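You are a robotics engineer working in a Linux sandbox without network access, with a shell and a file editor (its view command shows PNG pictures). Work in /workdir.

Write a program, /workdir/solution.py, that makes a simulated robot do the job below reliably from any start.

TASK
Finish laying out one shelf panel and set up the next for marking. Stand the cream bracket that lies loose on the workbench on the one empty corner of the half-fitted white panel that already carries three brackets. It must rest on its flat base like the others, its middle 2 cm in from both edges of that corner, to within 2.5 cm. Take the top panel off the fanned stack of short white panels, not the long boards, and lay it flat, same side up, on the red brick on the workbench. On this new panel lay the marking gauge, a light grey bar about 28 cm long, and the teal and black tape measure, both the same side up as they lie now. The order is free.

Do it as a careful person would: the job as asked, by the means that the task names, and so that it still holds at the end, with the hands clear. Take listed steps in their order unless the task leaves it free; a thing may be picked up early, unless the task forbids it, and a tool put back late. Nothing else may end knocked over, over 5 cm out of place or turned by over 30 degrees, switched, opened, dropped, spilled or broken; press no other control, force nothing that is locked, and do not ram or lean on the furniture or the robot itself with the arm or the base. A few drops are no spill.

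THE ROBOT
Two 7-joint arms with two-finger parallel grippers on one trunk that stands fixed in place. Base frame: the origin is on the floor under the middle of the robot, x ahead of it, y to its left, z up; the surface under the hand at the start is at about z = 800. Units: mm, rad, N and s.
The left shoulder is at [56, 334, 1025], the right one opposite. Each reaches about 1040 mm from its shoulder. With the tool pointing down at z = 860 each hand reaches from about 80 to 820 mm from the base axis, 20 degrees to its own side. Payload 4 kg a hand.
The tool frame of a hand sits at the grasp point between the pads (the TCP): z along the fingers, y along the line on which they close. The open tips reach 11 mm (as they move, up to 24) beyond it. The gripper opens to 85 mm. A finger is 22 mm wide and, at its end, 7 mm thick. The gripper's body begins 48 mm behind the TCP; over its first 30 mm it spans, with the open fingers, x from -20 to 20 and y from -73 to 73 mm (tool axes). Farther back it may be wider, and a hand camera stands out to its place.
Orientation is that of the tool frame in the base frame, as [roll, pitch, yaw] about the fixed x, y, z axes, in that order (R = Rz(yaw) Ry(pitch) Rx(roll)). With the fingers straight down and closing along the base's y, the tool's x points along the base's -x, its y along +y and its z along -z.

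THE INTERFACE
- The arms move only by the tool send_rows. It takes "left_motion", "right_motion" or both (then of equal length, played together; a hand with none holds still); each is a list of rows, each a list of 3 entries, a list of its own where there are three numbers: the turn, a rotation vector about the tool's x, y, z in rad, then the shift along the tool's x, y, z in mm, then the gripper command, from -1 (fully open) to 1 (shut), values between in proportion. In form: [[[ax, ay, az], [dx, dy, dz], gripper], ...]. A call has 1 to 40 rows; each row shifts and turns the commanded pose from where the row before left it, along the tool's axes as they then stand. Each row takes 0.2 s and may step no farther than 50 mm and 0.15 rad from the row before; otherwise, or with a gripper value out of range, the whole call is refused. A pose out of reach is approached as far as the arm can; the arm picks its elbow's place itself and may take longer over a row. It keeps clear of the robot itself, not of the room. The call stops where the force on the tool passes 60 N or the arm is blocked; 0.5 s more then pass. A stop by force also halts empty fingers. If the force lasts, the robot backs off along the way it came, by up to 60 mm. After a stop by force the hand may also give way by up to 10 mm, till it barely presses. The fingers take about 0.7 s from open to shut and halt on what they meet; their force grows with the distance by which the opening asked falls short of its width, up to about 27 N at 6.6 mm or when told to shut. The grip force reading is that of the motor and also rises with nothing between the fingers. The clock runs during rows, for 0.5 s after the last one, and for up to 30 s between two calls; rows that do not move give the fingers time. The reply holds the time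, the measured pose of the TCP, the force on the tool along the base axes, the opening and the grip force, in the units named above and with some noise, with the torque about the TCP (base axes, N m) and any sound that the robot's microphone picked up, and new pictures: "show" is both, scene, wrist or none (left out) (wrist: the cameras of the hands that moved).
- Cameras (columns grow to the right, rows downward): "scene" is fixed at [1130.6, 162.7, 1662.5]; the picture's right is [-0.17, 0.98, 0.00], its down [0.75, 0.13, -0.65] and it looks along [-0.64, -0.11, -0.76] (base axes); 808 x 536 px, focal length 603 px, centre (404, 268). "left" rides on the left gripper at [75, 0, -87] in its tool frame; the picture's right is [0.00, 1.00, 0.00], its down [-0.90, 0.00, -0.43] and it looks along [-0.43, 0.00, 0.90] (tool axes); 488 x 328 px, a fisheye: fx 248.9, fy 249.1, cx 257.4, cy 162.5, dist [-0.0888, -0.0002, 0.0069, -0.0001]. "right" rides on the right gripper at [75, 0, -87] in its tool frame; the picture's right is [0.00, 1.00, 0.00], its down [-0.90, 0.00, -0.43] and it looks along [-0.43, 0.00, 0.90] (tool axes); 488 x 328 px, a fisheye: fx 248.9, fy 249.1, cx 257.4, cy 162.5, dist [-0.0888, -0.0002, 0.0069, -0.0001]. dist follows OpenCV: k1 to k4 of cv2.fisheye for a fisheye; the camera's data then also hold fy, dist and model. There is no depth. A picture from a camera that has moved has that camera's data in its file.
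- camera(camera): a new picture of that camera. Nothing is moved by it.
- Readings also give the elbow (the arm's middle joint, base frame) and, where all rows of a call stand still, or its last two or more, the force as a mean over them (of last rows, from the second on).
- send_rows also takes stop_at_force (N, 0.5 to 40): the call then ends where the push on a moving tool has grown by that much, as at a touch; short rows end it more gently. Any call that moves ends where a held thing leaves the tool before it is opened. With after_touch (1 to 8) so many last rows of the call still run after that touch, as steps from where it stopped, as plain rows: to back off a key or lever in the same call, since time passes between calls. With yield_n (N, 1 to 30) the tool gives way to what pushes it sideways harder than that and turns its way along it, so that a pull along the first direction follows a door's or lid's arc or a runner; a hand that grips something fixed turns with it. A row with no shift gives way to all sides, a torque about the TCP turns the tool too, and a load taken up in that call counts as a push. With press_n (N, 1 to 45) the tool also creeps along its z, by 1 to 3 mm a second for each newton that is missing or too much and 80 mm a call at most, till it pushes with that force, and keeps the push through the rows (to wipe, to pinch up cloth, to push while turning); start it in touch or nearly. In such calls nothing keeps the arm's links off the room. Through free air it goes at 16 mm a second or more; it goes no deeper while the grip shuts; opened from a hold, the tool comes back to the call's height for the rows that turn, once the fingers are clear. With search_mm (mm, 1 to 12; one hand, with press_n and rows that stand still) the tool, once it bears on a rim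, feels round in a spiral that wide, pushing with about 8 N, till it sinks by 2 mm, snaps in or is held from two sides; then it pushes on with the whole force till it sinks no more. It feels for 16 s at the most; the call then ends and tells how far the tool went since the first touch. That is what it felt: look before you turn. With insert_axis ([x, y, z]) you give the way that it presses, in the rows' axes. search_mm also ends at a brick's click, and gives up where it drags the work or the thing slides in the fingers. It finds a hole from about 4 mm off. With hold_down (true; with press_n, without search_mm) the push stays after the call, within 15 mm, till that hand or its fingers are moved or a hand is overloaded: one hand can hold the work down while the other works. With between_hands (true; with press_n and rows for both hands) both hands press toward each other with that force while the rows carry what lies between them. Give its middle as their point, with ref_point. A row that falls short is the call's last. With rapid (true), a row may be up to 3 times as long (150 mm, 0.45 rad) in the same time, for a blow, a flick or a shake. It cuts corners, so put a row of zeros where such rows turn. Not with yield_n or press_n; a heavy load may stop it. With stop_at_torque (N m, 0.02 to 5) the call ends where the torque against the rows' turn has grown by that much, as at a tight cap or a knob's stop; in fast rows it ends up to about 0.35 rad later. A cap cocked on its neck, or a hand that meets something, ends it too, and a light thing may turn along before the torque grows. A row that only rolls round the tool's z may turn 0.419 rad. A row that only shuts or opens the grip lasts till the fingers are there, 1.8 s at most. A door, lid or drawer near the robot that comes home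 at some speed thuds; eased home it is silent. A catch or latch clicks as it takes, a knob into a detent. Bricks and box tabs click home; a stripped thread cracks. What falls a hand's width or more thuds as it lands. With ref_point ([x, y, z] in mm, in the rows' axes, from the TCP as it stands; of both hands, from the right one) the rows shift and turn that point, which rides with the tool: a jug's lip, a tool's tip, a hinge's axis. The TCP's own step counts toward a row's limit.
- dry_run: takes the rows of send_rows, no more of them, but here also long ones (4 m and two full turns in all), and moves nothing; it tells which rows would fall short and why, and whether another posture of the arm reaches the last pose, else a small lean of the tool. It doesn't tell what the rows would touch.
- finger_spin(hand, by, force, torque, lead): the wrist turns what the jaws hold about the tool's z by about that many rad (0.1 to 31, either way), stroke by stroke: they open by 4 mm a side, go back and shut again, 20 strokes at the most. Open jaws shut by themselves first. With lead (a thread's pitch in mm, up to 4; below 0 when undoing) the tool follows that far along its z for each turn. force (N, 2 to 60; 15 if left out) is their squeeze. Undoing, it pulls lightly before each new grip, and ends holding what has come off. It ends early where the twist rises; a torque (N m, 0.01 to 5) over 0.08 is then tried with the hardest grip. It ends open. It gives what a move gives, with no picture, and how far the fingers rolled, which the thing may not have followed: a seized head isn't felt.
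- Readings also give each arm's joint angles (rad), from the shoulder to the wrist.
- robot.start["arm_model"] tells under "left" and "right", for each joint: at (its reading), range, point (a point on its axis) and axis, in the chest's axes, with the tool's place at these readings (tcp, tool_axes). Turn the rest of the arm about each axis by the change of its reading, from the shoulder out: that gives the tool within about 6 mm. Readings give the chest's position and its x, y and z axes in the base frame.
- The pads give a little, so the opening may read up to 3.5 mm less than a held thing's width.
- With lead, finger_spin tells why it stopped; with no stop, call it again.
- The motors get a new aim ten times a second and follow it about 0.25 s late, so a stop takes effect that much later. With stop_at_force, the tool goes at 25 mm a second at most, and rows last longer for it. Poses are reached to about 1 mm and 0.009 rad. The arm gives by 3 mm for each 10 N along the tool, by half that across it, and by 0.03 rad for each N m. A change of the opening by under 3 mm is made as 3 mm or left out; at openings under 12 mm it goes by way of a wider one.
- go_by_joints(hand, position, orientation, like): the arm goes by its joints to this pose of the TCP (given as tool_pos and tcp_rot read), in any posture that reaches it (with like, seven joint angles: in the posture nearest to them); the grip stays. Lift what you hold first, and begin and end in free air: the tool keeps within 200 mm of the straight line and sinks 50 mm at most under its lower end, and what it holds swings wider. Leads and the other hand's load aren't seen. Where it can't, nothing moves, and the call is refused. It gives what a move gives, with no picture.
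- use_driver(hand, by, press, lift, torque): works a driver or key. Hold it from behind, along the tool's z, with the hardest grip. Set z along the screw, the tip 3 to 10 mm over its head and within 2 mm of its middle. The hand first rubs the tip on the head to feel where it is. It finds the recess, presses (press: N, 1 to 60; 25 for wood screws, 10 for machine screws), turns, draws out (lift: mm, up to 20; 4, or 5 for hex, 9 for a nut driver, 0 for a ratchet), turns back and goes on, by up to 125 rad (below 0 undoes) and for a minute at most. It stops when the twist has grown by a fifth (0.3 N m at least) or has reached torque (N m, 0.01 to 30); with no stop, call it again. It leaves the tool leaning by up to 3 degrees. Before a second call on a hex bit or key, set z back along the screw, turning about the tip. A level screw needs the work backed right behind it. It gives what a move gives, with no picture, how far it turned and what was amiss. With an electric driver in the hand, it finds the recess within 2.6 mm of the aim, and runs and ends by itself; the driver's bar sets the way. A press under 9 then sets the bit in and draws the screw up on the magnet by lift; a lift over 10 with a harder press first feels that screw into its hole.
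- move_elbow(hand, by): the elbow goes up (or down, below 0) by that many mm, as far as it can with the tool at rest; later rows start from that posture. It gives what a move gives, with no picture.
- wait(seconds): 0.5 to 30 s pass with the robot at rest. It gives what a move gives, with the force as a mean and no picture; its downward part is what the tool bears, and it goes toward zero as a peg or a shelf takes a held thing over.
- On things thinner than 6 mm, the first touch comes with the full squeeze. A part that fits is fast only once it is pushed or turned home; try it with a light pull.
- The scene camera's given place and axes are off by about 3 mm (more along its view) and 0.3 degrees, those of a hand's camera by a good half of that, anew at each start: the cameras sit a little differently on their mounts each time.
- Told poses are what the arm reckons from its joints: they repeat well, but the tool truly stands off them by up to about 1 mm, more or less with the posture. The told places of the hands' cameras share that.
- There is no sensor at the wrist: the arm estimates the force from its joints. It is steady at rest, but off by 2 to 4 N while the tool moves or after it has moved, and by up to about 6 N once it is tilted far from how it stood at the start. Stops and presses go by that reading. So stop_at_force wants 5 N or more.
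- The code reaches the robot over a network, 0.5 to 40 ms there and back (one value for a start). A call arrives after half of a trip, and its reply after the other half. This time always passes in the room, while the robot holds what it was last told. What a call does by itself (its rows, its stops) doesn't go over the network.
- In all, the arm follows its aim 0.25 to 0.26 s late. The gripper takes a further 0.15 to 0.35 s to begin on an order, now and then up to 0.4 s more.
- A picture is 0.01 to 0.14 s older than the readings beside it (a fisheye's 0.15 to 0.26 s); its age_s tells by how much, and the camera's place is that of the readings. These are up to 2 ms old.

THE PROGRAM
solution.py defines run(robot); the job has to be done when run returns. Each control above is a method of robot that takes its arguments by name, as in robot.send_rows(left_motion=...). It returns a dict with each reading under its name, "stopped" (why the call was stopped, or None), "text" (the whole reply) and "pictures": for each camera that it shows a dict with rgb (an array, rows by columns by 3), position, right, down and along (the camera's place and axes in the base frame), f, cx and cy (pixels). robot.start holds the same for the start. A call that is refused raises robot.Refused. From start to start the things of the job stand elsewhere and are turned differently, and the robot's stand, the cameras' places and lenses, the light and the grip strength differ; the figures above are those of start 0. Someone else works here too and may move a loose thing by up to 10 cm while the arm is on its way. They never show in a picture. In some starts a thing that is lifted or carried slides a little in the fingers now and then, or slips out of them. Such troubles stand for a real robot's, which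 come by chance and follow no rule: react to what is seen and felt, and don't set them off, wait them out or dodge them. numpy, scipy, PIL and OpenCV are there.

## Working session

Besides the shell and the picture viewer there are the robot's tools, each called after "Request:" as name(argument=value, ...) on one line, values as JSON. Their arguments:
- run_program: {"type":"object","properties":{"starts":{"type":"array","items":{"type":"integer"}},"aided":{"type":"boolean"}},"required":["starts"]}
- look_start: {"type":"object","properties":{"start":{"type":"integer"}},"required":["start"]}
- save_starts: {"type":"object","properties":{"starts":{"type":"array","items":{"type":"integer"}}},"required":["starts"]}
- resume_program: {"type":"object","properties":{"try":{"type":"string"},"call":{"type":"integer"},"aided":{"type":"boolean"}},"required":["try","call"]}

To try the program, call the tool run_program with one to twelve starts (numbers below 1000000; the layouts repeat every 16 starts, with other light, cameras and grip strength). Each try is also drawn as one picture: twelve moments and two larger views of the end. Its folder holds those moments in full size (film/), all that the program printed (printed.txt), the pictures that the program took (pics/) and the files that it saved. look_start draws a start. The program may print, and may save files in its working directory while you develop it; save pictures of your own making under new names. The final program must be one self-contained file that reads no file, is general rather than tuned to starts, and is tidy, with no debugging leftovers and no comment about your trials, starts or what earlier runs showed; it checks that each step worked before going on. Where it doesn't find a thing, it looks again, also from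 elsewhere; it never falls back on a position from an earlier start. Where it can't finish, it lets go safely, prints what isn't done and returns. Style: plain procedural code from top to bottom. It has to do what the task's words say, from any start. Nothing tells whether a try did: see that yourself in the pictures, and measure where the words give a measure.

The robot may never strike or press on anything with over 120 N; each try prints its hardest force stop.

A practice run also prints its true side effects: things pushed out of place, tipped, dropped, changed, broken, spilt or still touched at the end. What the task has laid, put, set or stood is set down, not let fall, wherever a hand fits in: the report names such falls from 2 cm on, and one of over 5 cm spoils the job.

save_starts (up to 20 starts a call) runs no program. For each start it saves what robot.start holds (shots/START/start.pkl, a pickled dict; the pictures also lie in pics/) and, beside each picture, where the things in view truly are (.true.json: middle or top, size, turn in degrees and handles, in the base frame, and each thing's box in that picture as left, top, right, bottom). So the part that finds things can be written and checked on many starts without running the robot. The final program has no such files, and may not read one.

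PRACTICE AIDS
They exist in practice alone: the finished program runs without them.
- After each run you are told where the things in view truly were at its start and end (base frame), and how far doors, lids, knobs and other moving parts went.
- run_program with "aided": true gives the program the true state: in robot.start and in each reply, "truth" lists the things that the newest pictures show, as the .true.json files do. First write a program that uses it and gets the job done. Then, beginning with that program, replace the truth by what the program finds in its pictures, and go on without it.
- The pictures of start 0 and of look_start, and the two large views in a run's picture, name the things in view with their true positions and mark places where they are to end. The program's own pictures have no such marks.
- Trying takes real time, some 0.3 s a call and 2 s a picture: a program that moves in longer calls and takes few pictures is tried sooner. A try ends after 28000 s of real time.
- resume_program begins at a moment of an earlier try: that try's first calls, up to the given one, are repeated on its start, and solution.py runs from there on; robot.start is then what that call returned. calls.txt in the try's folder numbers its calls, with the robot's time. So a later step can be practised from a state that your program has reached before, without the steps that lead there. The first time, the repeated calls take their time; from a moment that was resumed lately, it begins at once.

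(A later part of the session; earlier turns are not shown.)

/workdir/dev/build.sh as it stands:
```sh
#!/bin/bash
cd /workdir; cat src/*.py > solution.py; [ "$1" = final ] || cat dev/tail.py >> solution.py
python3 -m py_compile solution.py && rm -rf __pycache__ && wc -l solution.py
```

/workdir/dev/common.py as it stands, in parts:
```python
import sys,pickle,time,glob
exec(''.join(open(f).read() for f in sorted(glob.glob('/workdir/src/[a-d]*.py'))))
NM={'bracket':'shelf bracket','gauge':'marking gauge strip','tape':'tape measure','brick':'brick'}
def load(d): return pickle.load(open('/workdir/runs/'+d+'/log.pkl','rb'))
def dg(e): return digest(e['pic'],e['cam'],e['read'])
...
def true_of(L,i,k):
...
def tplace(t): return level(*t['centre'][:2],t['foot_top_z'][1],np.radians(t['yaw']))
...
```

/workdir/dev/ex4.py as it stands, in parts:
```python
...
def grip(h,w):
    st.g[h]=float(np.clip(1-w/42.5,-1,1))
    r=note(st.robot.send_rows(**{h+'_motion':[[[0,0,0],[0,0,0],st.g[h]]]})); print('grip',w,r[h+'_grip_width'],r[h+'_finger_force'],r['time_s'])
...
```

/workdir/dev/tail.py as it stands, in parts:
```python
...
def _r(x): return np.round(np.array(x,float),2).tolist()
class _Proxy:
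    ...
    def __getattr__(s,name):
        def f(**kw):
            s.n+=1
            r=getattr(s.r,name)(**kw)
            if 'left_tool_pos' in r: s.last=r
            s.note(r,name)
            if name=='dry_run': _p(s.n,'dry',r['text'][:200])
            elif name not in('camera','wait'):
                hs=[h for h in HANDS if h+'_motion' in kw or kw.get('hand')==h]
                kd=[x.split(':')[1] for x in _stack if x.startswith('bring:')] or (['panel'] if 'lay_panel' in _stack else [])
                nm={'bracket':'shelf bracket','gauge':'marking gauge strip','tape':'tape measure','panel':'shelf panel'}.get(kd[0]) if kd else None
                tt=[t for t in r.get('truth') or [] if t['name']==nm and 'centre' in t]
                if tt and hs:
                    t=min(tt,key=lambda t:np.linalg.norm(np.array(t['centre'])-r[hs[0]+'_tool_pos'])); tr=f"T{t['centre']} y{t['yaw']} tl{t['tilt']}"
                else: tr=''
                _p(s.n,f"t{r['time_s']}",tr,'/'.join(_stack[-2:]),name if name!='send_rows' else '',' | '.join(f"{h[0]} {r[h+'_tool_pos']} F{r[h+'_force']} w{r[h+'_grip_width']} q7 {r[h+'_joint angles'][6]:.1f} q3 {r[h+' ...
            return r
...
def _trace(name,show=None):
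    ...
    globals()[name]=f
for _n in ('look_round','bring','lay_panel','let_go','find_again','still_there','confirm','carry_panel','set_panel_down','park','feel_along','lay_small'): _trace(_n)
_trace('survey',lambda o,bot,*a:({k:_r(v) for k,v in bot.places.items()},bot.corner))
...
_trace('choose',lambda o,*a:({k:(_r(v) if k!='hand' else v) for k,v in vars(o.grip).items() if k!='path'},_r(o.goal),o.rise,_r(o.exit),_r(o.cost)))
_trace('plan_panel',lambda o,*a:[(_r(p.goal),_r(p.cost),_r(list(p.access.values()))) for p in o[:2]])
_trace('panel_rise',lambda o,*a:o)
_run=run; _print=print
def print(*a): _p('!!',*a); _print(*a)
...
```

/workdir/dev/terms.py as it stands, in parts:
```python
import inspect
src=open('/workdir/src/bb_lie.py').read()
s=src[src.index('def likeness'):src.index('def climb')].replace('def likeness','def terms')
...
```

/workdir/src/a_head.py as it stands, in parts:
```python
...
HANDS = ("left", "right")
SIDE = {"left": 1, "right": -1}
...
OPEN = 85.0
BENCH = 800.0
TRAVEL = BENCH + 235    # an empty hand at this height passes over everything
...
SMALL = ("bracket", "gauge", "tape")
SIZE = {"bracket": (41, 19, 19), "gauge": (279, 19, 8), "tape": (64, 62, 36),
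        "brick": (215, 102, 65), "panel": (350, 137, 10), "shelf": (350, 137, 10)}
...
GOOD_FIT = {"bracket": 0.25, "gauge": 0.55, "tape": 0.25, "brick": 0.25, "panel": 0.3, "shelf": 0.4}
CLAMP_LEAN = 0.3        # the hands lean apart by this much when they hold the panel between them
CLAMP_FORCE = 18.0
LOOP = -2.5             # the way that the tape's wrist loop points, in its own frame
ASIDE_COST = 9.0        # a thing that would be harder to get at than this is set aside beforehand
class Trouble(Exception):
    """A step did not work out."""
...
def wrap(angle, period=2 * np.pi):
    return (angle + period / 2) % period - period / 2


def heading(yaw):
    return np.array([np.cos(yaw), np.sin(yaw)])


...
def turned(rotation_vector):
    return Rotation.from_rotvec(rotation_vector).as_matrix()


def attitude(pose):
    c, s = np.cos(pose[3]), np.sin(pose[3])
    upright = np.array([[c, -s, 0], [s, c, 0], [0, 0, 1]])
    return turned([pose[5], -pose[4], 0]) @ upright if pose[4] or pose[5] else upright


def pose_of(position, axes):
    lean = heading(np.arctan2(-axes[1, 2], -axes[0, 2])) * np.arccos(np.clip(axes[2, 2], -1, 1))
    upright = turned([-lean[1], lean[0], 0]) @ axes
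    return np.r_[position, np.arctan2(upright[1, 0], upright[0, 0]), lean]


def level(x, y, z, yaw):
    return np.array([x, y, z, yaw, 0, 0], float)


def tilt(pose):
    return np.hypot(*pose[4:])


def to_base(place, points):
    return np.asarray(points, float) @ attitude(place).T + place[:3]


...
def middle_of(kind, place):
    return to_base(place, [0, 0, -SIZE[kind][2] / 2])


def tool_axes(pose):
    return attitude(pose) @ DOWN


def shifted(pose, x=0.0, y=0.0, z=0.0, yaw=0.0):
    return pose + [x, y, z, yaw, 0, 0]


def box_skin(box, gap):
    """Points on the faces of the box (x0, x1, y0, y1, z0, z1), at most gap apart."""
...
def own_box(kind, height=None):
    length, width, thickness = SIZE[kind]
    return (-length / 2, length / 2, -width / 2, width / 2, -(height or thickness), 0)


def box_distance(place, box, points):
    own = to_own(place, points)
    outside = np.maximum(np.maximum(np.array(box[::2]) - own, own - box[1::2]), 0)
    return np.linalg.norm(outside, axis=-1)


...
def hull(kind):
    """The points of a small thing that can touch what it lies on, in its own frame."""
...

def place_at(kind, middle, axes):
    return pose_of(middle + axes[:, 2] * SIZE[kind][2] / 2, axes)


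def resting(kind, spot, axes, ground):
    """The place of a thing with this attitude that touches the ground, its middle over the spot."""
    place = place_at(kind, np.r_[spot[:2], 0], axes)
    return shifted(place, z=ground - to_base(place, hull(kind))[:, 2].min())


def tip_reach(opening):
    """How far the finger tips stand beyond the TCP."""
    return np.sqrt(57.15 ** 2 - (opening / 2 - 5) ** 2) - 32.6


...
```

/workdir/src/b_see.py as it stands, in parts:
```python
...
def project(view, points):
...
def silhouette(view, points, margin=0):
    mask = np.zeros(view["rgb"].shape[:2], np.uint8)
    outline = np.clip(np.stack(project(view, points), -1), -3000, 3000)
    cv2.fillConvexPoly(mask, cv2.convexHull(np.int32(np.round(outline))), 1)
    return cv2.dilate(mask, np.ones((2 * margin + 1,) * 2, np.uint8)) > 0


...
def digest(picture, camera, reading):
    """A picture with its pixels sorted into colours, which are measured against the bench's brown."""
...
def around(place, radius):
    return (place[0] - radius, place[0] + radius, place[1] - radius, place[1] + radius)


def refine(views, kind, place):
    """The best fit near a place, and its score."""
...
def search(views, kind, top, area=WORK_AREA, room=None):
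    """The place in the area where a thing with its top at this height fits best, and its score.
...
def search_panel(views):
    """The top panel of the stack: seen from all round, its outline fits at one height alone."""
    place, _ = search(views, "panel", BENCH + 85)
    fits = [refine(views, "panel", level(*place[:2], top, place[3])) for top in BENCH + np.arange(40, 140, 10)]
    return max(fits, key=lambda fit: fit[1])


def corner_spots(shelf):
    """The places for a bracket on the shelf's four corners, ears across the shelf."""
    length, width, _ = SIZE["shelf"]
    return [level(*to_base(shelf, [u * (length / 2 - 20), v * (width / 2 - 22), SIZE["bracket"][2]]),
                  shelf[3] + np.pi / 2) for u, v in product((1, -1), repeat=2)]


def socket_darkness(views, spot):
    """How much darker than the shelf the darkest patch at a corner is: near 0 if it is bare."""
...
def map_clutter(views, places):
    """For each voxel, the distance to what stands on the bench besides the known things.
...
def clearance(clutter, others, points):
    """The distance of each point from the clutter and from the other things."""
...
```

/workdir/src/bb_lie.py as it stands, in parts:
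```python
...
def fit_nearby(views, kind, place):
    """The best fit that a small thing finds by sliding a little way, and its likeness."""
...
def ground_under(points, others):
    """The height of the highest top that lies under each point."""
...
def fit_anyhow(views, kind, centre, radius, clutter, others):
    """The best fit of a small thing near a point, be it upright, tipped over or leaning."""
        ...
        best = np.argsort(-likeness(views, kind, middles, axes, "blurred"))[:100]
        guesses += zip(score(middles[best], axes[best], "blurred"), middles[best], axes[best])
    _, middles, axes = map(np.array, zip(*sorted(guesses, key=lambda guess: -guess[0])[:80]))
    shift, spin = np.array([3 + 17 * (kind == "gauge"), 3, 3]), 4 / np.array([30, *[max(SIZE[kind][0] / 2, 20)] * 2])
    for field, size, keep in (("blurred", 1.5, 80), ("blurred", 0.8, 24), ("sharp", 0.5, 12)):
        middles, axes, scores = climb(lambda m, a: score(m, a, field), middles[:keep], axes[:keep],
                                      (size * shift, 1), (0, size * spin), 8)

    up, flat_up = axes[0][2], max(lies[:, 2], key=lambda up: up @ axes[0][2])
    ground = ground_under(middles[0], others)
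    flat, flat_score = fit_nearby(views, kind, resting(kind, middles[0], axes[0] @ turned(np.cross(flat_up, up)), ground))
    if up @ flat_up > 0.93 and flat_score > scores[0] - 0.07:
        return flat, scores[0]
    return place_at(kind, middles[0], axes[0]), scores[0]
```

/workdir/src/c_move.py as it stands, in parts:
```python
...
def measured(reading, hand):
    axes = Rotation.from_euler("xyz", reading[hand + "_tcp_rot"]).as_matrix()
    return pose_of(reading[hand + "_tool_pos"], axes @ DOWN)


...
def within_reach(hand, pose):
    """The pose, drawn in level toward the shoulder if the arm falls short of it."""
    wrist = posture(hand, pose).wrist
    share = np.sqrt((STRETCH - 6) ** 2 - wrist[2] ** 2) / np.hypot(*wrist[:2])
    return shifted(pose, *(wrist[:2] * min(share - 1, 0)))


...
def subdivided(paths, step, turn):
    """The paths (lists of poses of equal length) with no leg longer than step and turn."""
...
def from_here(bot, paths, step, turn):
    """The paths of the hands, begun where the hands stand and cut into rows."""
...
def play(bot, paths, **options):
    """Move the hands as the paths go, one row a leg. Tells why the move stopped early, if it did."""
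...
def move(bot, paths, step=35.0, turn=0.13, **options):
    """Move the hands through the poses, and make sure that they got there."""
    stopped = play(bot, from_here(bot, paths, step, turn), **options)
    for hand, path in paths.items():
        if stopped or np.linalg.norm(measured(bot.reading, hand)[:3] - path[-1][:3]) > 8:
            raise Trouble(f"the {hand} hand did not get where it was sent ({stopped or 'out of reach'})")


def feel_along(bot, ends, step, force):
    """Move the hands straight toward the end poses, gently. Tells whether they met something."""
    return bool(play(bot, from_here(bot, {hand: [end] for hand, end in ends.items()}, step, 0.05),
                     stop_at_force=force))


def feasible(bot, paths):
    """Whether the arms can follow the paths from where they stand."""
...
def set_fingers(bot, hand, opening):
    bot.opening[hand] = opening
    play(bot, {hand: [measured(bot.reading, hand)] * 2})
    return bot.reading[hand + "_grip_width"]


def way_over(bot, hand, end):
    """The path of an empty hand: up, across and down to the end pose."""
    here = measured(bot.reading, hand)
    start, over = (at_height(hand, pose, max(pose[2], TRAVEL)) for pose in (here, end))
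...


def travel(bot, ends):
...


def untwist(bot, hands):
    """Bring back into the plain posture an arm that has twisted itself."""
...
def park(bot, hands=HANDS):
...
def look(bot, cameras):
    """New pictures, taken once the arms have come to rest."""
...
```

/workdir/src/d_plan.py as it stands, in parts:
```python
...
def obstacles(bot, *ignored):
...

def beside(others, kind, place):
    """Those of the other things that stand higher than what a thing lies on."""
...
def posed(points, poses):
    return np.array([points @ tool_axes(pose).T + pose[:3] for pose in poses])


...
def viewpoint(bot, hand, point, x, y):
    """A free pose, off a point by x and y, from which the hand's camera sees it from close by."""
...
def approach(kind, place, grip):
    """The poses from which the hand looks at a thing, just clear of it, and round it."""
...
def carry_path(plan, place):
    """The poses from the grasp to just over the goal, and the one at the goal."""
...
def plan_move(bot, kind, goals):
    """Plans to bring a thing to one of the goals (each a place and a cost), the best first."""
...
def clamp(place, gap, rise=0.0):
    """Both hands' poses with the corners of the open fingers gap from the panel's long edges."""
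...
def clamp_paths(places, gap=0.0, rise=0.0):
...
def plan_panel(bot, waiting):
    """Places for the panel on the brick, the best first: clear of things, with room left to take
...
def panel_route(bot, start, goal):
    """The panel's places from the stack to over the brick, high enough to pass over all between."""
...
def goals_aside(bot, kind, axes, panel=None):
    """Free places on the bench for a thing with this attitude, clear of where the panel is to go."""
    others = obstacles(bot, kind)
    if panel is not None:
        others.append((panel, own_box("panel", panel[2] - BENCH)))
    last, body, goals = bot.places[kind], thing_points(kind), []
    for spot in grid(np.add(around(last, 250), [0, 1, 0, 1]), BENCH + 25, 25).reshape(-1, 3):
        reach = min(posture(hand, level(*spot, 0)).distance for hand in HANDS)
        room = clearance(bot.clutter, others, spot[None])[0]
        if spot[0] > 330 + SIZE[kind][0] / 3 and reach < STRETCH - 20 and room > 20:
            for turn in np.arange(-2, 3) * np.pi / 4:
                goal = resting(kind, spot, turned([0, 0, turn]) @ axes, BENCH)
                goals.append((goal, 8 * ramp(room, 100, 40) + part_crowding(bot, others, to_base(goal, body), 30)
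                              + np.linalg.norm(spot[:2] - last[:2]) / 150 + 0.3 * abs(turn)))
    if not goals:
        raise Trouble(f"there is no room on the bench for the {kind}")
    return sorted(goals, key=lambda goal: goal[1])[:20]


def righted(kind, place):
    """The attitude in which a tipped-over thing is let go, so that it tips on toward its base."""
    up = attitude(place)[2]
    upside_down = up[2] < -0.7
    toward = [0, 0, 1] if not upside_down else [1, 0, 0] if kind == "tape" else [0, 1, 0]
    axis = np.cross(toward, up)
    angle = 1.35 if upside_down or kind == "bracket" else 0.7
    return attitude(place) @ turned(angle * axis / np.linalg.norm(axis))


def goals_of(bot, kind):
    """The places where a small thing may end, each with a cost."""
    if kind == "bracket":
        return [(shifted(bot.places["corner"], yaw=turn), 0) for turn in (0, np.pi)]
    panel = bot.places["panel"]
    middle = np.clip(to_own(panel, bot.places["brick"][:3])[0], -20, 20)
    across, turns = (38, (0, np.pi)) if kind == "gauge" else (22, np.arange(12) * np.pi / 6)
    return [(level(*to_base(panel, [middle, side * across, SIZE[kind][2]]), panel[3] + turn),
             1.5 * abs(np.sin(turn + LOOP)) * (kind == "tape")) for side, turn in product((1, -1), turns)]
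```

```bash
cd /workdir; cat > dev/ed.py <<'E'
def sub(f,a,b):
    f='/workdir/src/'+f if '/' not in f else f
    s=open(f).read(); assert s.count(a)==1,(f,s.count(a),a); open(f,'w').write(s.replace(a,b))
def cut(f,a,z,b):
    "replace from the start of a up to the start of z"
    f='/workdir/src/'+f if '/' not in f else f
    s=open(f).read(); i=s.index(a); j=s.index(z,i+1) if z else len(s); open(f,'w').write(s[:i]+b+s[j:])
A,B,BB,C,D,E='a_head.py','b_see.py','bb_lie.py','c_move.py','d_plan.py','e_act.py'
E
python3 - <<'EOF'
exec(open('dev/ed.py').read())
sub(A,'def place_at(kind','''def tipped(axes, toward, most=np.pi):
    """The attitude, tipped by an angle at most, so that a direction of its own comes to point up."""
    axis = np.cross(toward, axes[2])
    return axes @ turned(min(most, np.arccos(np.clip(axes[2] @ toward, -1, 1))) * axis / (np.linalg.norm(axis) + 1e-9))


def place_at(kind''')
cut(BB,'    up, flat_up =',None,'''    up = max(lies[:, 2], key=lambda up: up @ axes[0][2])
    flat = resting(kind, middles[0], tipped(axes[0], up), ground_under(middles[0], others))
    flat, flat_score = fit_nearby(views, kind, flat)
    if up @ axes[0][2] > 0.93 and flat_score > scores[0] - 0.07:
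        return flat, scores[0]
    return place_at(kind, middles[0], axes[0]), scores[0]


''')
cut(D,'def righted(','def goals_of','''def righted(kind, place):
    """The attitude in which a tipped-over thing is let go, so that it tips on toward its base."""
    if tilt(place) > 2.3:
        return tipped(attitude(place), [1, 0, 0] if kind == "tape" else [0, 1, 0], 1.35)
    return tipped(attitude(place), [0, 0, 1], 1.35 if kind == "bracket" else 0.7)


''')
cut(D,'    return [(level(*to_base(panel, [middle',None,'''    goals = [(level(*to_base(panel, [middle, side * across, SIZE[kind][2]]), panel[3] + turn),
              1.5 * abs(np.sin(turn + LOOP)) * (kind == "tape")) for side, turn in product((1, -1), turns)]
    return [(goal, cost) for goal, cost in goals if all(
        box_distance(*solid, to_base(goal, hull(kind))).min() > 3 for solid in beside(obstacles(bot, kind), kind, goal))]


''')
sub(D,'''    if not goals:
        raise Trouble(f"there is no room on the bench for the {kind}")
''','')
EOF
cat > src/e_act.py <<'E'
# ---------------------------------------------------------------- finding

def look_round(bot, offset):
    """Pictures of the whole bench from both hands."""
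    views = []
    for x, lean, right, left in ((450, 0.1, -460, -100), (450, 0.1, -280, 100), (450, 0.1, -80, 300),
                                 (450, 0.1, 100, 460), (600, 0.42, -80, 400), (600, 0.42, -260, 200),
                                 (600, 0.42, -440, 0), (765, 0.5, -280, 80), (765, 0.5, -80, 280)):
        travel(bot, {hand: within_reach(hand, np.array([x - offset, y + offset, TRAVEL + 45, np.pi, lean, 0]))
                     for hand, y in (("left", left), ("right", right))})
        views += look(bot, HANDS)
    park(bot)
    return views


def look_at(bot, point, offsets):
    """Pictures of a point from close by, taken by the nearer hand from each of the offsets."""
    hand = "left" if point[1] > 0 else "right"
    park(bot, [other for other in HANDS if other != hand])
    bot.opening[hand] = OPEN
    views = []
    for x, y in offsets:
        travel(bot, {hand: viewpoint(bot, hand, point, x, y)})
        views += look(bot, [hand])
    return views


def seek(bot, views, kind):
    """Search pictures of the whole bench for a thing, and note its place if it is there."""
    if kind == "panel" and "stack" in bot.places:
        brick = bot.places["brick"]
        place, score = search(views, kind, brick[2] + SIZE[kind][2], around(brick, 70))
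    elif kind == "panel":
        place, score = search_panel(views)
    elif kind == "bracket":
        clutter = map_clutter(views, bot.places)
        place, score = search(views, kind, BENCH + SIZE[kind][2],
                              room=lambda points: clearance(clutter, obstacles(bot), points))
    else:
        place, score = search(views, kind, BENCH + SIZE[kind][2])
    if score < GOOD_FIT[kind]:
        return
    bot.places[kind] = place
    if kind == "panel":
        bot.places.setdefault("stack", shifted(place, z=-SIZE[kind][2]))


def seek_corner(bot, views):
    """Note which corner of the shelf is bare, and the brackets on the other three."""
    spots = corner_spots(bot.places["shelf"])
    darkness = np.nan_to_num([socket_darkness(views, spot) for spot in spots], nan=1)
    if darkness.min() < 0.3:
        bot.places["corner"] = spots.pop(darkness.argmin())
        bot.places.update({f"bracket {number}": spot for number, spot in enumerate(spots)})


def survey(bot, views):
    """Find the things whose places are not known, and map what else stands on the bench."""
    for offset in (0, 45):
        views = views + look_round(bot, offset)
        for kind in SOUGHT:
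            if kind not in bot.places:
                seek(bot, views, kind)
        if "shelf" in bot.places and "corner" not in bot.places:
            seek_corner(bot, views)
        if all(kind in bot.places for kind in (*SOUGHT, "corner")):
            break
    bot.clutter = map_clutter(views, bot.places)


def require(bot, *kinds):
    if not all(kind in bot.places for kind in kinds):
        survey(bot, [])
    for kind in kinds:
        if kind not in bot.places:
            raise Trouble(f"the {kind} was not found")


def still_there(bot, views, kind):
    """Whether the views show a small thing where it is thought to be. Puts its place right."""
    last = bot.places[kind]
    place, score = fit_nearby(views, kind, last)
    if score < GOOD_LIKENESS[kind] or np.linalg.norm(place[:2] - last[:2]) > 12:
        return False
    bot.places[kind] = place
    return True


def find_again(bot, kind):
    """Look for a small thing from all round its last place, however it lies; then farther off."""
    last = middle_of(kind, bot.places.pop(kind))
    views = look_at(bot, np.r_[last[:2], ground_under(last, obstacles(bot))], ((-90, -80), (0, -80), (0, 80), (-90, 80)))
    place, score = fit_anyhow(views, kind, last, 130, bot.clutter, obstacles(bot))
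    if score > GOOD_LIKENESS[kind]:
        if kind == "gauge" and tilt(place) > 1:
            # Its faces look alike; what tumbles onto its side turns its top the way that it went.
            middle, axes = middle_of(kind, place), attitude(place)
            place = place_at(kind, middle, axes if axes[:2, 2] @ (middle - last)[:2] > 0 else axes * [-1, 1, -1])
        bot.places[kind] = place
    require(bot, kind)


# ---------------------------------------------------------------- the small things

def choose(bot, kind, goals):
    """The best plan that the arm can carry out."""
    place = bot.places[kind]
    for plan in plan_move(bot, kind, goals) if goals else ():
        hand = plan.grip.hand
        park(bot, [other for other in HANDS if other != hand])
        way = way_over(bot, hand, plan.grip.path[0])
        winding = way[-1][3] - plan.grip.path[0][3]
        rest = [shifted(pose, yaw=winding) for pose in plan.grip.path[1:] + carry_path(plan, place)[1:]]
        if feasible(bot, {hand: way + rest}):
            return plan
    raise Trouble(f"there is no way to move the {kind}")


def pick_up(bot, kind, grip):
    """Close the fingers on a thing, looking on the way down whether it is still in its place."""
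    hand = grip.hand
    bot.opening[hand] = grip.opening
    travel(bot, {hand: grip.path[0]})
    if not still_there(bot, look(bot, [hand]), kind):
        raise Trouble(f"the {kind} is not where it was")
    high, near, _ = approach(kind, bot.places[kind], grip)
    move(bot, {hand: [high, near]}, step=20, stop_at_force=12)
    if not still_there(bot, look(bot, [hand]), kind):
        move(bot, {hand: [high]}, step=20)
        raise Trouble(f"the {kind} is not where it was")
    _, near, grasp = approach(kind, bot.places[kind], grip)
    move(bot, {hand: [near]})
    if feel_along(bot, {hand: grasp}, 4, 9) and measured(bot.reading, hand)[2] > grasp[2] + 3:
        move(bot, {hand: [near, high]}, step=15)
        raise Trouble(f"the fingers met something on their way to the {kind}")
    if not -9 < set_fingers(bot, hand, 0.0) - grip.width < 7 or bot.reading[hand + "_grip_width"] < 4:
        set_fingers(bot, hand, grip.opening)
        move(bot, {hand: [near, high]}, step=15)
        raise Trouble(f"the fingers did not close on the {kind}")
    bot.holding = [hand]


def carry(bot, plan):
    """Take the held thing to its goal, and lower it till it is felt to rest there."""
    kind, hand = plan.kind, plan.grip.hand
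    path, width = carry_path(plan, bot.places[kind]), bot.reading[hand + "_grip_width"]
    drop = path[-1]

    def check_hold(stopped):
        here = measured(bot.reading, hand)
        axes = tool_axes(here) @ plan.grip.axes.T
        bot.places[kind] = pose_of(here[:3] - axes @ plan.grip.point, axes)
        if abs(bot.reading[hand + "_grip_width"] - width) > 5 or "left the tool" in (stopped or ""):
            bot.holding = []
            raise Trouble(f"the {kind} slipped out of the fingers")

    for legs, step in ((path[1:3], 5), (path[2:4], 15), (path[3:6], 18)):
        stopped = play(bot, from_here(bot, {hand: legs}, step, 0.1))
        check_hold(stopped)
        if stopped or np.linalg.norm(measured(bot.reading, hand)[:3] - legs[-1][:3]) > 8:
            raise Trouble(f"the {kind} could not be carried ({stopped or 'out of reach'})")
    for _ in range(2):
        touched = feel_along(bot, {hand: shifted(drop, z=-8)}, 1.5, 6)
        check_hold(bot.reading["stopped"])
        if not touched or measured(bot.reading, hand)[2] < drop[2] + 3:
            break
    if not touched:
        raise Trouble(f"nothing was felt under the {kind}")


def release(bot, plan):
    """Open the fingers and draw them out. Gives pictures of the thing from the way up."""
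    hand, views = plan.grip.hand, []
    set_fingers(bot, hand, plan.grip.opening)
    bot.holding = []
    bot.places[plan.kind] = plan.goal
    high, near, _ = approach(plan.kind, plan.goal, plan.grip)
    for pose, step in ((near, 6), (high, 20)):
        move(bot, {hand: [pose]}, step=step)
        views += look(bot, [hand])
    return views


def lies_at(kind, place, goal):
    """Whether a small thing lies flat at its goal, near enough."""
    off = middle_of(kind, place) - middle_of(kind, goal)
    return (tilt(place) < 0.15 and np.hypot(*off[:2]) < 12 and abs(off[2]) < 6
            and abs(wrap(place[3] - goal[3], np.pi)) < 40 / SIZE[kind][0])


def put(bot, kind, goals):
    """Set a small thing down at one of the goals, righting it first if it has tipped over."""
    for _ in range(TRIES):
        try:
            upright = tilt(bot.places[kind]) < 1
            plan = choose(bot, kind, goals if upright else goals_aside(bot, kind, righted(kind, bot.places[kind])))
            pick_up(bot, kind, plan.grip)
            carry(bot, plan)
            views = release(bot, plan)
        except Trouble as trouble:
            print(trouble)
            let_go(bot)
            find_again(bot, kind)
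            continue
        if not upright or not still_there(bot, views, kind):
            find_again(bot, kind)
        if upright and lies_at(kind, bot.places[kind], plan.goal):
            return plan.goal
    raise Trouble(f"the {kind} could not be put in its place")


def lay_small(bot, kind):
    require(bot, kind, "corner" if kind == "bracket" else "panel")
    bot.laid[kind] = put(bot, kind, goals_of(bot, kind))


def check_laid(bot):
    """Look once more at the small things that were laid, and strike off those that are amiss."""
    for kind in [kind for kind in SMALL if kind in bot.laid]:
        goal = bot.laid.pop(kind)
        if not still_there(bot, look_at(bot, goal[:3], ((-45, -50), (-45, 50))), kind):
            find_again(bot, kind)
        if lies_at(kind, bot.places[kind], goal):
            bot.laid[kind] = goal


# ---------------------------------------------------------------- the panel

def make_room(bot):
    """Plans for the panel on the brick, once the things that it would cover are set aside."""
    waiting = [kind for kind in SMALL if kind in bot.places and kind not in bot.laid]
    plans = plan_panel(bot, waiting)
    for kind in waiting:
        if plans and plans[0].access[kind] > ASIDE_COST:
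            put(bot, kind, goals_aside(bot, kind, attitude(level(0, 0, 0, bot.places[kind][3])), plans[0].goal))
            plans = plan_panel(bot, waiting)
    return plans


def measure_panel(bot):
    """Put both hands over the top panel, see where it lies, and feel how high."""
    place = bot.places["panel"]
    bot.opening = dict.fromkeys(HANDS, OPEN)
    travel(bot, clamp(place, 50, TRAVEL - place[2]))
    move(bot, clamp_paths([place], 20, 90))
    seen, score = refine(look(bot, HANDS), "panel", place)
    if score < GOOD_FIT["panel"] or np.linalg.norm(seen[:2] - place[:2]) > 12:
        del bot.places["panel"], bot.places["stack"]
        raise Trouble("the top panel is not where it was")
    move(bot, clamp_paths([seen], -25, 35), step=15)
    if not feel_along(bot, clamp(seen, -25, -5), 1.5, 7):
        raise Trouble("the top panel was not felt")
    seen[2] = np.mean([posed([[-11, 0, tip_reach(OPEN)]], [measured(bot.reading, hand)])[0, 0, 2] for hand in HANDS])
    move(bot, {hand: [clamp(seen, gap, 22)[hand] for gap in (-25, 14)] for hand in HANDS}, step=10)
    bot.places["panel"] = seen
    return seen


def carry_panel(bot, places, step):
    """Move both hands through the places while they press on the panel's edges."""
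    stopped = play(bot, clamp_paths(subdivided([places], step, 0.03)[0]), between_hands=True, press_n=CLAMP_FORCE)
    normal = heading(places[-1][3] + np.pi / 2)
    pressing = min(SIDE[hand] * normal @ bot.reading[hand + "_force"][:2] for hand in HANDS) > 6
    bot.holding = list(HANDS) if pressing else []
    if stopped or not pressing:
        raise Trouble(f"the panel could not be carried ({stopped or 'it is not between the hands'})")


def set_panel_down(bot, over, goal):
    carry_panel(bot, [over, shifted(goal, z=7)], 6)
    if not play(bot, clamp_paths(subdivided([[shifted(goal, z=7), shifted(goal, z=-7)]], 1, 1)[0]), stop_at_force=6):
        raise Trouble("nothing was felt under the panel")
    bot.holding = []
    move(bot, clamp_paths([goal], 14, 1), step=3)
    move(bot, clamp_paths([goal], 25, 110), step=20)


def brick_stays(bot):
    """Whether the scene camera shows no bench where the brick should be, and no brick beside it."""
    view, brick = look(bot, ["scene"])[0], bot.places["brick"]
    corners = to_base(brick, box_skin(own_box("brick"), 300))
    inside = ~ndimage.binary_dilation(~silhouette(view, corners), iterations=6)
    outside = silhouette(view, corners, 60) & ~silhouette(view, corners, 10)
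    return (view["bench"][inside] > 0.8).sum() + (view["votes"]["red"][outside, 0] > 0.8).sum() < 0.1 * inside.sum()


def lay_panel(bot):
    require(bot, "brick", "panel")
    if np.linalg.norm(bot.places["panel"][:2] - bot.places["brick"][:2]) > 100:
        bot.places["panel"][3] = wrap(bot.places["panel"][3], np.pi)
        plans = make_room(bot)
        park(bot)
        start = measure_panel(bot)
        for plan in plans[:8]:
            route = panel_route(bot, start, plan.goal)
            if feasible(bot, clamp_paths(subdivided([route + [plan.goal]], 30, 0.1)[0], 3)):
                break
        else:
            raise Trouble("there is no way to carry the panel to the brick")
        if feel_along(bot, clamp(start, 14), 3, 9):
            raise Trouble("the fingers met something beside the panel")
        move(bot, clamp_paths([start], 3), step=2)
        carry_panel(bot, [start] * 10, 1)
        del bot.places["panel"]
        carry_panel(bot, route[:2], 5)
        carry_panel(bot, route[1:], 12)
        if not brick_stays(bot):
            carry_panel(bot, route[:0:-1], 12)
            set_panel_down(bot, route[1], start)
            del bot.places["brick"], bot.places["stack"]
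            raise Trouble("the brick is not where it was")
        set_panel_down(bot, route[-1], plan.goal)
        seek(bot, look(bot, HANDS), "panel")
        require(bot, "panel")
    bot.laid["panel"] = bot.places["panel"]


# ---------------------------------------------------------------- the job

def let_go(bot):
    """Set down what the hands still hold, open the fingers and take the hands up."""
    if bot.holding:
        poses = {hand: measured(bot.reading, hand) for hand in bot.holding}
        feel_along(bot, {hand: shifted(pose, z=BENCH + 15 - pose[2]) for hand, pose in poses.items()}, 3, 8)
    if len(bot.holding) == 2:
        poses = {hand: measured(bot.reading, hand) for hand in HANDS}
        feel_along(bot, {hand: shifted(pose, *(15 * heading(pose[3]))) for hand, pose in poses.items()}, 3, 25)
    bot.holding = []
    for hand in HANDS:
        if bot.opening[hand] == 0:
            set_fingers(bot, hand, min(bot.reading[hand + "_grip_width"] + 22, OPEN))
    play(bot, from_here(bot, {hand: way_over(bot, hand, measured(bot.reading, hand))[:1] for hand in HANDS}, 15, 0.1))
    untwist(bot, HANDS)


def attempt(bot, step, *arguments):
    """Do a step; if it goes wrong, say so and let go."""
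    try:
        step(bot, *arguments)
    except (Trouble, bot.robot.Refused) as trouble:
        print(trouble)
        let_go(bot)


def run(robot):
    bot = SimpleNamespace(robot=robot, reading=robot.start, opening=dict.fromkeys(HANDS, OPEN), holding=[],
                          places={}, laid={}, clutter=None)
    untwist(bot, HANDS)
    attempt(bot, survey, [digest(robot.start["pictures"][hand], hand, robot.start) for hand in HANDS])
    for _ in range(3):
        if "bracket" not in bot.laid:
            attempt(bot, lay_small, "bracket")
        if "panel" not in bot.laid:
            attempt(bot, lay_panel)
        for kind in ("gauge", "tape"):
            if "panel" in bot.laid and kind not in bot.laid:
                attempt(bot, lay_small, kind)
        attempt(bot, check_laid)
        left = [kind for kind in ("panel", *SMALL) if kind not in bot.laid]
        if not left:
            break
    attempt(bot, park)
    print(f"Not done: the {', the '.join(left)}." if left else "The job is done.")
E
python3 - <<'EOF'
exec(open('/workdir/dev/ed.py').read())
sub(A,'SIZE = {','SOUGHT = ("shelf", "brick", "panel", "tape", "gauge", "bracket")\nSIZE = {')
sub(A,'CLAMP_LEAN =','GOOD_LIKENESS = {"bracket": 0.3, "gauge": 0.45, "tape": 0.35}\nTRIES = 8\nCLAMP_LEAN =')
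sub(D,'np.array([points @ tool_axes','np.array([np.asarray(points) @ tool_axes')
T='/workdir/dev/tail.py'
sub(T,"x.startswith('bring:')","x.startswith('put:')")
cut(T,"for _n in (","_trace('plan_panel'","""for _n in ('look_round','put','lay_panel','let_go','find_again','pick_up','carry','release','check_laid','carry_panel','set_panel_down','park','feel_along','lay_small','measure_panel','make_room'): _trace(_n)
_trace('brick_stays',lambda o,*a:o)
_trace('survey',lambda o,bot,*a:({k:_r(v[:4]) for k,v in bot.places.items() if ' ' not in k}))
_trace('search',lambda o,*a:(_r(o[0]),round(float(o[1]),2)))
_trace('fit_nearby',lambda o,*a:(_r(o[0]),round(float(o[1]),2)))
_trace('fit_anyhow',lambda o,*a:(_r(o[0]),round(float(o[1]),2)))
_trace('refine',lambda o,*a:(_r(o[0]),round(float(o[1]),2)) if _stack and _stack[-1].startswith(('measure')) else None)
_trace('search_panel',lambda o,*a:(_r(o[0]),round(float(o[1]),2)))
_trace('choose',lambda o,*a:(o.grip.hand,_r(o.grip.width),_r(o.grip.path[-1]),_r(o.grip.cost),_r(o.goal),o.rise,_r(o.exit),_r(o.cost)))
""")
sub(T,"_trace('panel_rise',lambda o,*a:o)\n","_trace('panel_route',lambda o,*a:_r(o[1][2]-o[0][2]))\n")
EOF
dev/build.sh; python3 - <<'E'
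exec(open('/workdir/dev/common.py').read())
for d in ('011_start4','011_start5','011_start6','011_start7','011_start8','011_start10','009_start1','009_start3'):
    L=load(d)
    for i,e in enumerate(L):
        if e['cam']=='scene' and 'lay_panel' in e['tag']:
            view=dg(e); b=tplace(true_of(L,i,'brick')); o=[]
            for dx,dy in ((0,0),(30,0),(-30,0),(0,30),(0,-30),(60,0),(-60,0),(0,60),(0,-60)):
                corners = to_base(shifted(b,dx,dy), box_skin(own_box("brick"), 300))
                inside = ~ndimage.binary_dilation(~silhouette(view, corners), iterations=6)
                outside = silhouette(view, corners, 60) & ~silhouette(view, corners, 10)
                o.append(f'{(view["bench"][inside] > 0.8).sum()/inside.sum():.2f}+{(view["votes"]["red"][outside, 0] > 0.8).sum()/inside.sum():.2f}')
            print(d,inside.sum(),*o)
E
```

```text
1475 solution.py
011_start4 5962 0.03+0.00 0.06+0.00 0.09+0.00 0.02+0.00 0.23+0.00 0.17+0.05 0.15+0.00 0.01+0.14 0.47+0.00
011_start5 6461 0.03+0.00 0.12+0.00 0.00+0.00 0.03+0.00 0.19+0.00 0.29+0.00 0.00+0.02 0.14+0.04 0.43+0.00
011_start6 4527 0.00+0.00 0.02+0.00 0.00+0.00 0.13+0.00 0.00+0.00 0.16+0.00 0.02+0.00 0.36+0.00 0.07+0.00
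011_start7 7927 0.03+0.00 0.13+0.05 0.17+0.00 0.03+0.03 0.10+0.00 0.28+0.20 0.34+0.08 0.01+0.21 0.26+0.00
011_start8 10104 0.05+0.00 0.18+0.03 0.14+0.04 0.08+0.00 0.06+0.00 0.30+0.10 0.24+0.17 0.12+0.06 0.08+0.05
011_start10 10531 0.03+0.00 0.19+0.00 0.12+0.00 0.16+0.00 0.04+0.00 0.39+0.06 0.22+0.04 0.26+0.01 0.06+0.10
009_start1 4677 0.02+0.00 0.04+0.00 0.02+0.00 0.00+0.00 0.14+0.00 0.09+0.00 0.01+0.03 0.00+0.15 0.42+0.00
009_start3 8334 0.03+0.00 0.18+0.00 0.03+0.00 0.02+0.04 0.16+0.00 0.37+0.02 0.03+0.11 0.06+0.13 0.35+0.02
```

```bash
cd /workdir; python3 - <<'E'
exec(open('/workdir/dev/common.py').read())
ims=[]
for d in ('011_start4','011_start5','011_start6','011_start7','011_start8','011_start10','009_start1','009_start3'):
    L=load(d)
    for i,e in enumerate(L):
        if e['cam']=='scene' and 'lay_panel' in e['tag']:
            view=dg(e); b=tplace(true_of(L,i,'brick')); o=[]
            for dx,dy in ((0,0),(60,0),(-60,0),(0,60),(0,-60)):
                corners = to_base(shifted(b,dx,dy), box_skin(own_box("brick"), 300))
                inside = ~ndimage.binary_dilation(~silhouette(view, corners), iterations=6)
                outside = silhouette(view, corners, 60) & ~silhouette(view, corners, 10)
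                o.append(f'{(view["plain_bench"][inside] > 0.5).sum()/inside.sum():.3f}+{(view["votes"]["red"][outside, 0] > 0.8).sum()/inside.sum():.2f}')
                if dx==dy==0:
                    im=view['rgb'][...,::-1].copy(); im[inside&(view['bench']>0.8)]=(0,255,0)
                    c=project(view,b[:3]); ims.append(cv2.getRectSubPix(im,(240,200),(float(c[0]),float(c[1]))))
            print(d,*o)
cv2.imwrite('dev/t.png',np.vstack([np.hstack(ims[:4]),np.hstack(ims[4:8])]))
E
```

```text
011_start4 0.037+0.00 0.174+0.05 0.142+0.00 0.001+0.14 0.482+0.00
011_start5 0.002+0.00 0.173+0.00 0.000+0.02 0.000+0.04 0.407+0.00
011_start6 0.000+0.00 0.126+0.00 0.000+0.00 0.000+0.00 0.045+0.00
011_start7 0.007+0.00 0.226+0.20 0.300+0.08 0.007+0.21 0.243+0.00
011_start8 0.006+0.00 0.185+0.10 0.195+0.17 0.029+0.06 0.026+0.05
011_start10 0.013+0.00 0.219+0.06 0.174+0.04 0.085+0.01 0.040+0.10
009_start1 0.010+0.00 0.076+0.00 0.001+0.03 0.000+0.15 0.393+0.00
009_start3 0.027+0.00 0.339+0.02 0.033+0.11 0.006+0.13 0.348+0.02
```

View /workdir/dev/t.png

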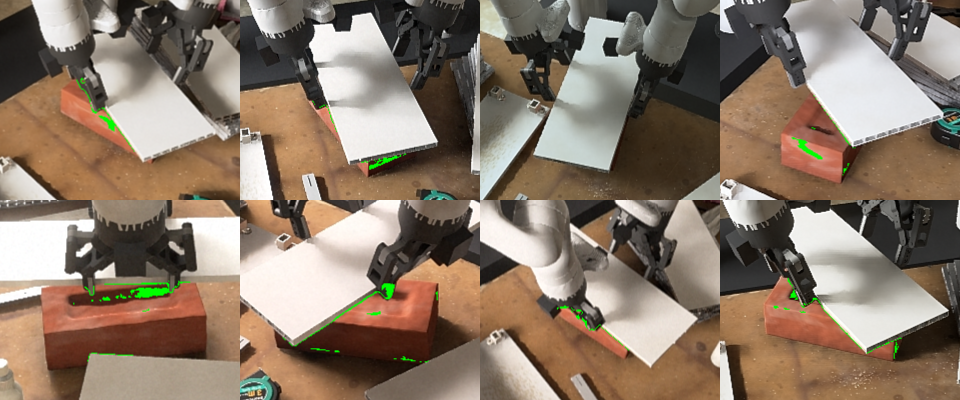

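```bash
cd /workdir; python3 - <<'EOF'
exec(open('/workdir/dev/ed.py').read())
sub(E,'''    view, brick = look(bot, ["scene"])[0], bot.places["brick"]
''','''    brick = bot.places["brick"]
    if any(np.linalg.norm(brick[:2] - doubted[:2]) < 15 for doubted in bot.doubted):
        return True
    view = look(bot, ["scene"])[0]
''')
sub(E,'''            del bot.places["brick"], bot.places["stack"]
''','''            bot.doubted.append(bot.places.pop("brick"))
            del bot.places["stack"]
''')
sub(E,'laid={}, clutter=None','laid={}, doubted=[], clutter=None')
EOF
dev/build.sh
```

```text
1479 solution.py
```

Request:
run_program(starts=[0,11,9], aided=true)

```text
start 0: the program ran to its end; ended at 327 s after 195 calls; force stops 0; side effects: none; picture: runs/014_start0/film.png
truly, at the start (base frame, mm): shelf bracket middle [318.0, -298.0, 809.0], turned 66.0 degrees; front corner of the half-fitted panel's bare end top [388.0, -293.0, 810.0], turned 0.0 degrees; shelf panel middle [470.0, 256.0, 885.0], turned -24.0 degrees; brick middle [410.0, -66.0, 832.0], turned 16.0 degrees; marking gauge strip middle [710.0, -120.0, 804.0], turned 0.0 degrees; tape measure middle [780.0, 153.0, 818.0], turned 98.0 degrees; shelf panel middle [468.0, 250.0, 875.0], turned -24.0 degrees; shelf panel middle [471.0, 262.0, 865.0], turned -22.0 degrees; shelf panel middle [469.0, 261.0, 855.0], turned -20.0 degrees; shelf panel middle [470.0, 262.0, 845.0], turned -18.0 degrees; shelf panel middle [471.0, 263.0, 835.0], turned -16.0 degrees; shelf panel middle [466.0, 261.0, 825.0], turned -13.0 degrees; shelf panel middle [459.0, 256.0, 815.0], turned -12.0 degrees; shelf panel middle [453.0, 253.0, 805.0], turned -10.0 degrees; crumpled paper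 wipe middle [435.0, 407.0, 812.0], its own corners [[419.0, 455.0, 808.0], [402.0, 350.0, 805.0], [475.0, 361.0, 813.0], [450.0, 468.0, 815.0]], 67% lying open; shelf bracket middle [390.0, -207.0, 819.0], turned -90.0 degrees
truly, at the end (base frame, mm): shelf bracket middle [397.0, -299.0, 819.0], turned 90.0 degrees; front corner of the half-fitted panel's bare end top [388.0, -293.0, 810.0], turned 0.0 degrees; shelf panel middle [414.0, -63.0, 870.0], turned 19.0 degrees; brick middle [410.0, -66.0, 832.0], turned 16.0 degrees; marking gauge strip middle [427.0, -99.0, 879.0], turned 19.0 degrees; tape measure middle [409.0, -40.0, 893.0], turned -5.0 degrees; long drawer board middle [626.0, -454.0, 885.0], turned -6.0 degrees; long drawer board middle [626.0, -452.0, 875.0], turned -6.0 degrees; crumpled paper wipe middle [435.0, 407.0, 812.0], its own corners [[419.0, 455.0, 808.0], [402.0, 350.0, 805.0], [475.0, 361.0, 813.0], [450.0, 468.0, 815.0]], 67% lying open; long drawer board middle [628.0, -453.0, 865.0], turned -6.0 degrees; steel pincers middle [443.0, 442.0, 805.0], turned -155.0 degrees; pincers handle middle [448.0, 456.0, 804.0], turned to -0.0 degrees (shut 0.0, open 30.0); shelf panel middle [471.0, 262.0, 865.0], turned -22.0 degrees; shelf panel middle [469.0, 250.0, 875.0], turned -24.0 degrees; long drawer board middle [627.0, -449.0, 855.0], turned -6.0 degrees; profile offcut middle [603.0, 473.0, 843.0], turned -72.0 degrees
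truly, parts that move: spray button slides from 0 (shut) to 4 (open) mm: -0 at the start, -0 to -0 on the way, -0 at the end; pincers handle turns from 0 (shut) to 30 (open) degrees: -0 at the start, -0 to -0 on the way, -0 at the end; battery release button slides from 0 (shut) to 4 (open) mm: -0 at the start, -0 to -0 on the way, -0 at the end; charge gauge key slides from 0 (shut) to 2 (open) mm: -0 at the start, -0 to -0 on the way, -0 at the end; tape hook slides from 0 (shut) to 400 (open) mm: -0 at the start, -0 to -0 on the way, -0 at the end; blower trigger slides from 0 (shut) to 7 (open) mm: -0 at the start, -0 to -0 on the way, -0 at the end; tape lock slides from 0 (shut) to 7 (open) mm: 0 at the start, 0 to 0 on the way, 0 at the end
the gauge slipped out of the fingers
the fingers met something on their way to the tape
The job is done.

start 11: the program ran to its end; ended at 241 s after 147 calls; force stops 0; side effects: none; picture: runs/014_start11/film.png
truly, at the start (base frame, mm): shelf bracket middle [349.0, -111.0, 809.0], turned 150.0 degrees; front corner of the half-fitted panel's bare end top [438.0, -243.0, 810.0], turned 0.0 degrees; shelf panel middle [520.0, 306.0, 885.0], turned -24.0 degrees; brick middle [473.0, 11.0, 832.0], turned 77.0 degrees; marking gauge strip middle [781.0, -87.0, 804.0], turned -178.0 degrees; tape measure middle [625.0, 17.0, 818.0], turned 81.0 degrees; shelf panel middle [518.0, 300.0, 875.0], turned -24.0 degrees; shelf panel middle [521.0, 312.0, 865.0], turned -22.0 degrees; shelf panel middle [519.0, 311.0, 855.0], turned -20.0 degrees; shelf panel middle [520.0, 312.0, 845.0], turned -18.0 degrees; shelf panel middle [521.0, 313.0, 835.0], turned -16.0 degrees; shelf panel middle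 [516.0, 311.0, 825.0], turned -13.0 degrees; shelf panel middle [509.0, 306.0, 815.0], turned -12.0 degrees; shelf bracket middle [440.0, -157.0, 819.0], turned -90.0 degrees; shelf panel middle [503.0, 303.0, 805.0], turned -10.0 degrees; crumpled paper wipe middle [485.0, 457.0, 812.0], its own corners [[469.0, 505.0, 808.0], [452.0, 400.0, 805.0], [525.0, 411.0, 813.0], [500.0, 518.0, 815.0]], 67% lying open
truly, at the end (base frame, mm): shelf bracket middle [446.0, -240.0, 819.0], turned 89.0 degrees; front corner of the half-fitted panel's bare end top [438.0, -243.0, 810.0], turned 0.0 degrees; shelf panel middle [479.0, -3.0, 870.0], turned -80.0 degrees; brick middle [473.0, 11.0, 832.0], turned 77.0 degrees; marking gauge strip middle [513.0, 18.0, 879.0], turned 100.0 degrees; tape measure middle [455.0, 10.0, 893.0], turned 66.0 degrees; shelf panel middle [519.0, 300.0, 875.0], turned -25.0 degrees; shelf panel middle [521.0, 312.0, 865.0], turned -22.0 degrees; shelf panel middle [519.0, 311.0, 855.0], turned -20.0 degrees; crumpled paper wipe middle [485.0, 457.0, 812.0], its own corners [[469.0, 505.0, 808.0], [452.0, 400.0, 805.0], [525.0, 411.0, 813.0], [500.0, 518.0, 815.0]], 67% lying open; shelf panel middle [520.0, 312.0, 845.0], turned -18.0 degrees; shelf panel middle [521.0, 313.0, 835.0], turned -16.0 degrees; steel pincers middle [493.0, 492.0, 805.0], turned -155.0 degrees; pincers handle middle [498.0, 505.0, 804.0], turned to -0.0 degrees (shut 0.0, open 30.0); shelf panel middle [516.0, 311.0, 825.0], turned -13.0 degrees; shelf panel middle [509.0, 306.0, 815.0], turned -12.0 degrees
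truly, parts that move: tape hook slides from 0 (shut) to 400 (open) mm: -0 at the start, -0 to -0 on the way, -0 at the end; tape lock slides from 0 (shut) to 7 (open) mm: 0 at the start, 0 to 0 on the way, 0 at the end; pincers handle turns from 0 (shut) to 30 (open) degrees: -0 at the start, -0 to -0 on the way, -0 at the end; spray button slides from 0 (shut) to 4 (open) mm: -0 at the start, -0 to -0 on the way, -0 at the end; charge gauge key slides from 0 (shut) to 2 (open) mm: -0 at the start, -0 to -0 on the way, -0 at the end; battery release button slides from 0 (shut) to 4 (open) mm: -0 at the start, -0 to -0 on the way, -0 at the end
The job is done.

start 9: the program ran to its end; ended at 295 s after 174 calls; force stops 0; side effects: none; picture: runs/014_start9/film.png
truly, at the start (base frame, mm): shelf bracket middle [331.0, -133.0, 809.0], turned -159.0 degrees; front corner of the half-fitted panel's bare end top [388.0, -293.0, 810.0], turned 0.0 degrees; shelf panel middle [470.0, 256.0, 885.0], turned -24.0 degrees; brick middle [454.0, -8.0, 832.0], turned 177.0 degrees; marking gauge strip middle [800.0, -169.0, 804.0], turned -98.0 degrees; tape measure middle [660.0, 15.0, 818.0], turned 144.0 degrees; shelf panel middle [468.0, 250.0, 875.0], turned -24.0 degrees; shelf panel middle [471.0, 262.0, 865.0], turned -22.0 degrees; shelf panel middle [469.0, 261.0, 855.0], turned -20.0 degrees; shelf bracket middle [390.0, -207.0, 819.0], turned -90.0 degrees; shelf panel middle [470.0, 262.0, 845.0], turned -18.0 degrees; shelf panel middle [471.0, 263.0, 835.0], turned -16.0 degrees; shelf panel middle [466.0, 261.0, 825.0], turned -13.0 degrees; shelf panel middle [459.0, 256.0, 815.0], turned -12.0 degrees; half-fitted shelf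 panel middle [550.0, -250.0, 805.0], turned 0.0 degrees; shelf panel middle [453.0, 253.0, 805.0], turned -10.0 degrees
truly, at the end (base frame, mm): shelf bracket middle [405.0, -296.0, 819.0], turned 91.0 degrees; front corner of the half-fitted panel's bare end top [388.0, -293.0, 810.0], turned 0.0 degrees; shelf panel middle [470.0, -17.0, 870.0], turned -49.0 degrees; brick middle [454.0, -8.0, 832.0], turned 177.0 degrees; marking gauge strip middle [485.0, 18.0, 879.0], turned -49.0 degrees; tape measure middle [441.0, -17.0, 893.0], turned 101.0 degrees; long drawer board middle [626.0, -454.0, 885.0], turned -6.0 degrees; long drawer board middle [626.0, -452.0, 875.0], turned -6.0 degrees; crumpled paper wipe middle [435.0, 407.0, 812.0], its own corners [[419.0, 455.0, 808.0], [402.0, 350.0, 805.0], [475.0, 361.0, 813.0], [450.0, 468.0, 815.0]], 67% lying open; steel pincers middle [443.0, 442.0, 805.0], turned -155.0 degrees; shelf panel middle [471.0, 262.0, 865.0], turned -22.0 degrees; long drawer board middle [628.0, -453.0, 865.0], turned -6.0 degrees; pincers handle middle [448.0, 456.0, 804.0], turned to -0.0 degrees (shut 0.0, open 30.0); shelf panel middle [469.0, 250.0, 875.0], turned -24.0 degrees; profile offcut middle [603.0, 473.0, 843.0], turned -72.0 degrees; long drawer board middle [627.0, -449.0, 855.0], turned -6.0 degrees
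truly, parts that move: spray button slides from 0 (shut) to 4 (open) mm: -0 at the start, -0 to -0 on the way, -0 at the end; pincers handle turns from 0 (shut) to 30 (open) degrees: -0 at the start, -0 to -0 on the way, -0 at the end; tape hook slides from 0 (shut) to 400 (open) mm: -0 at the start, -0 to -0 on the way, -0 at the end; tape lock slides from 0 (shut) to 7 (open) mm: 0 at the start, 0 to 0 on the way, 0 at the end; charge gauge key slides from 0 (shut) to 2 (open) mm: -0 at the start, -0 to -0 on the way, -0 at the end; battery release button slides from 0 (shut) to 4 (open) mm: -0 at the start, -0 to -0 on the way, -0 at the end; blower trigger slides from 0 (shut) to 7 (open) mm: -0 at the start, -0 to -0 on the way, -0 at the end
the bracket is not where it was
The job is done.
```

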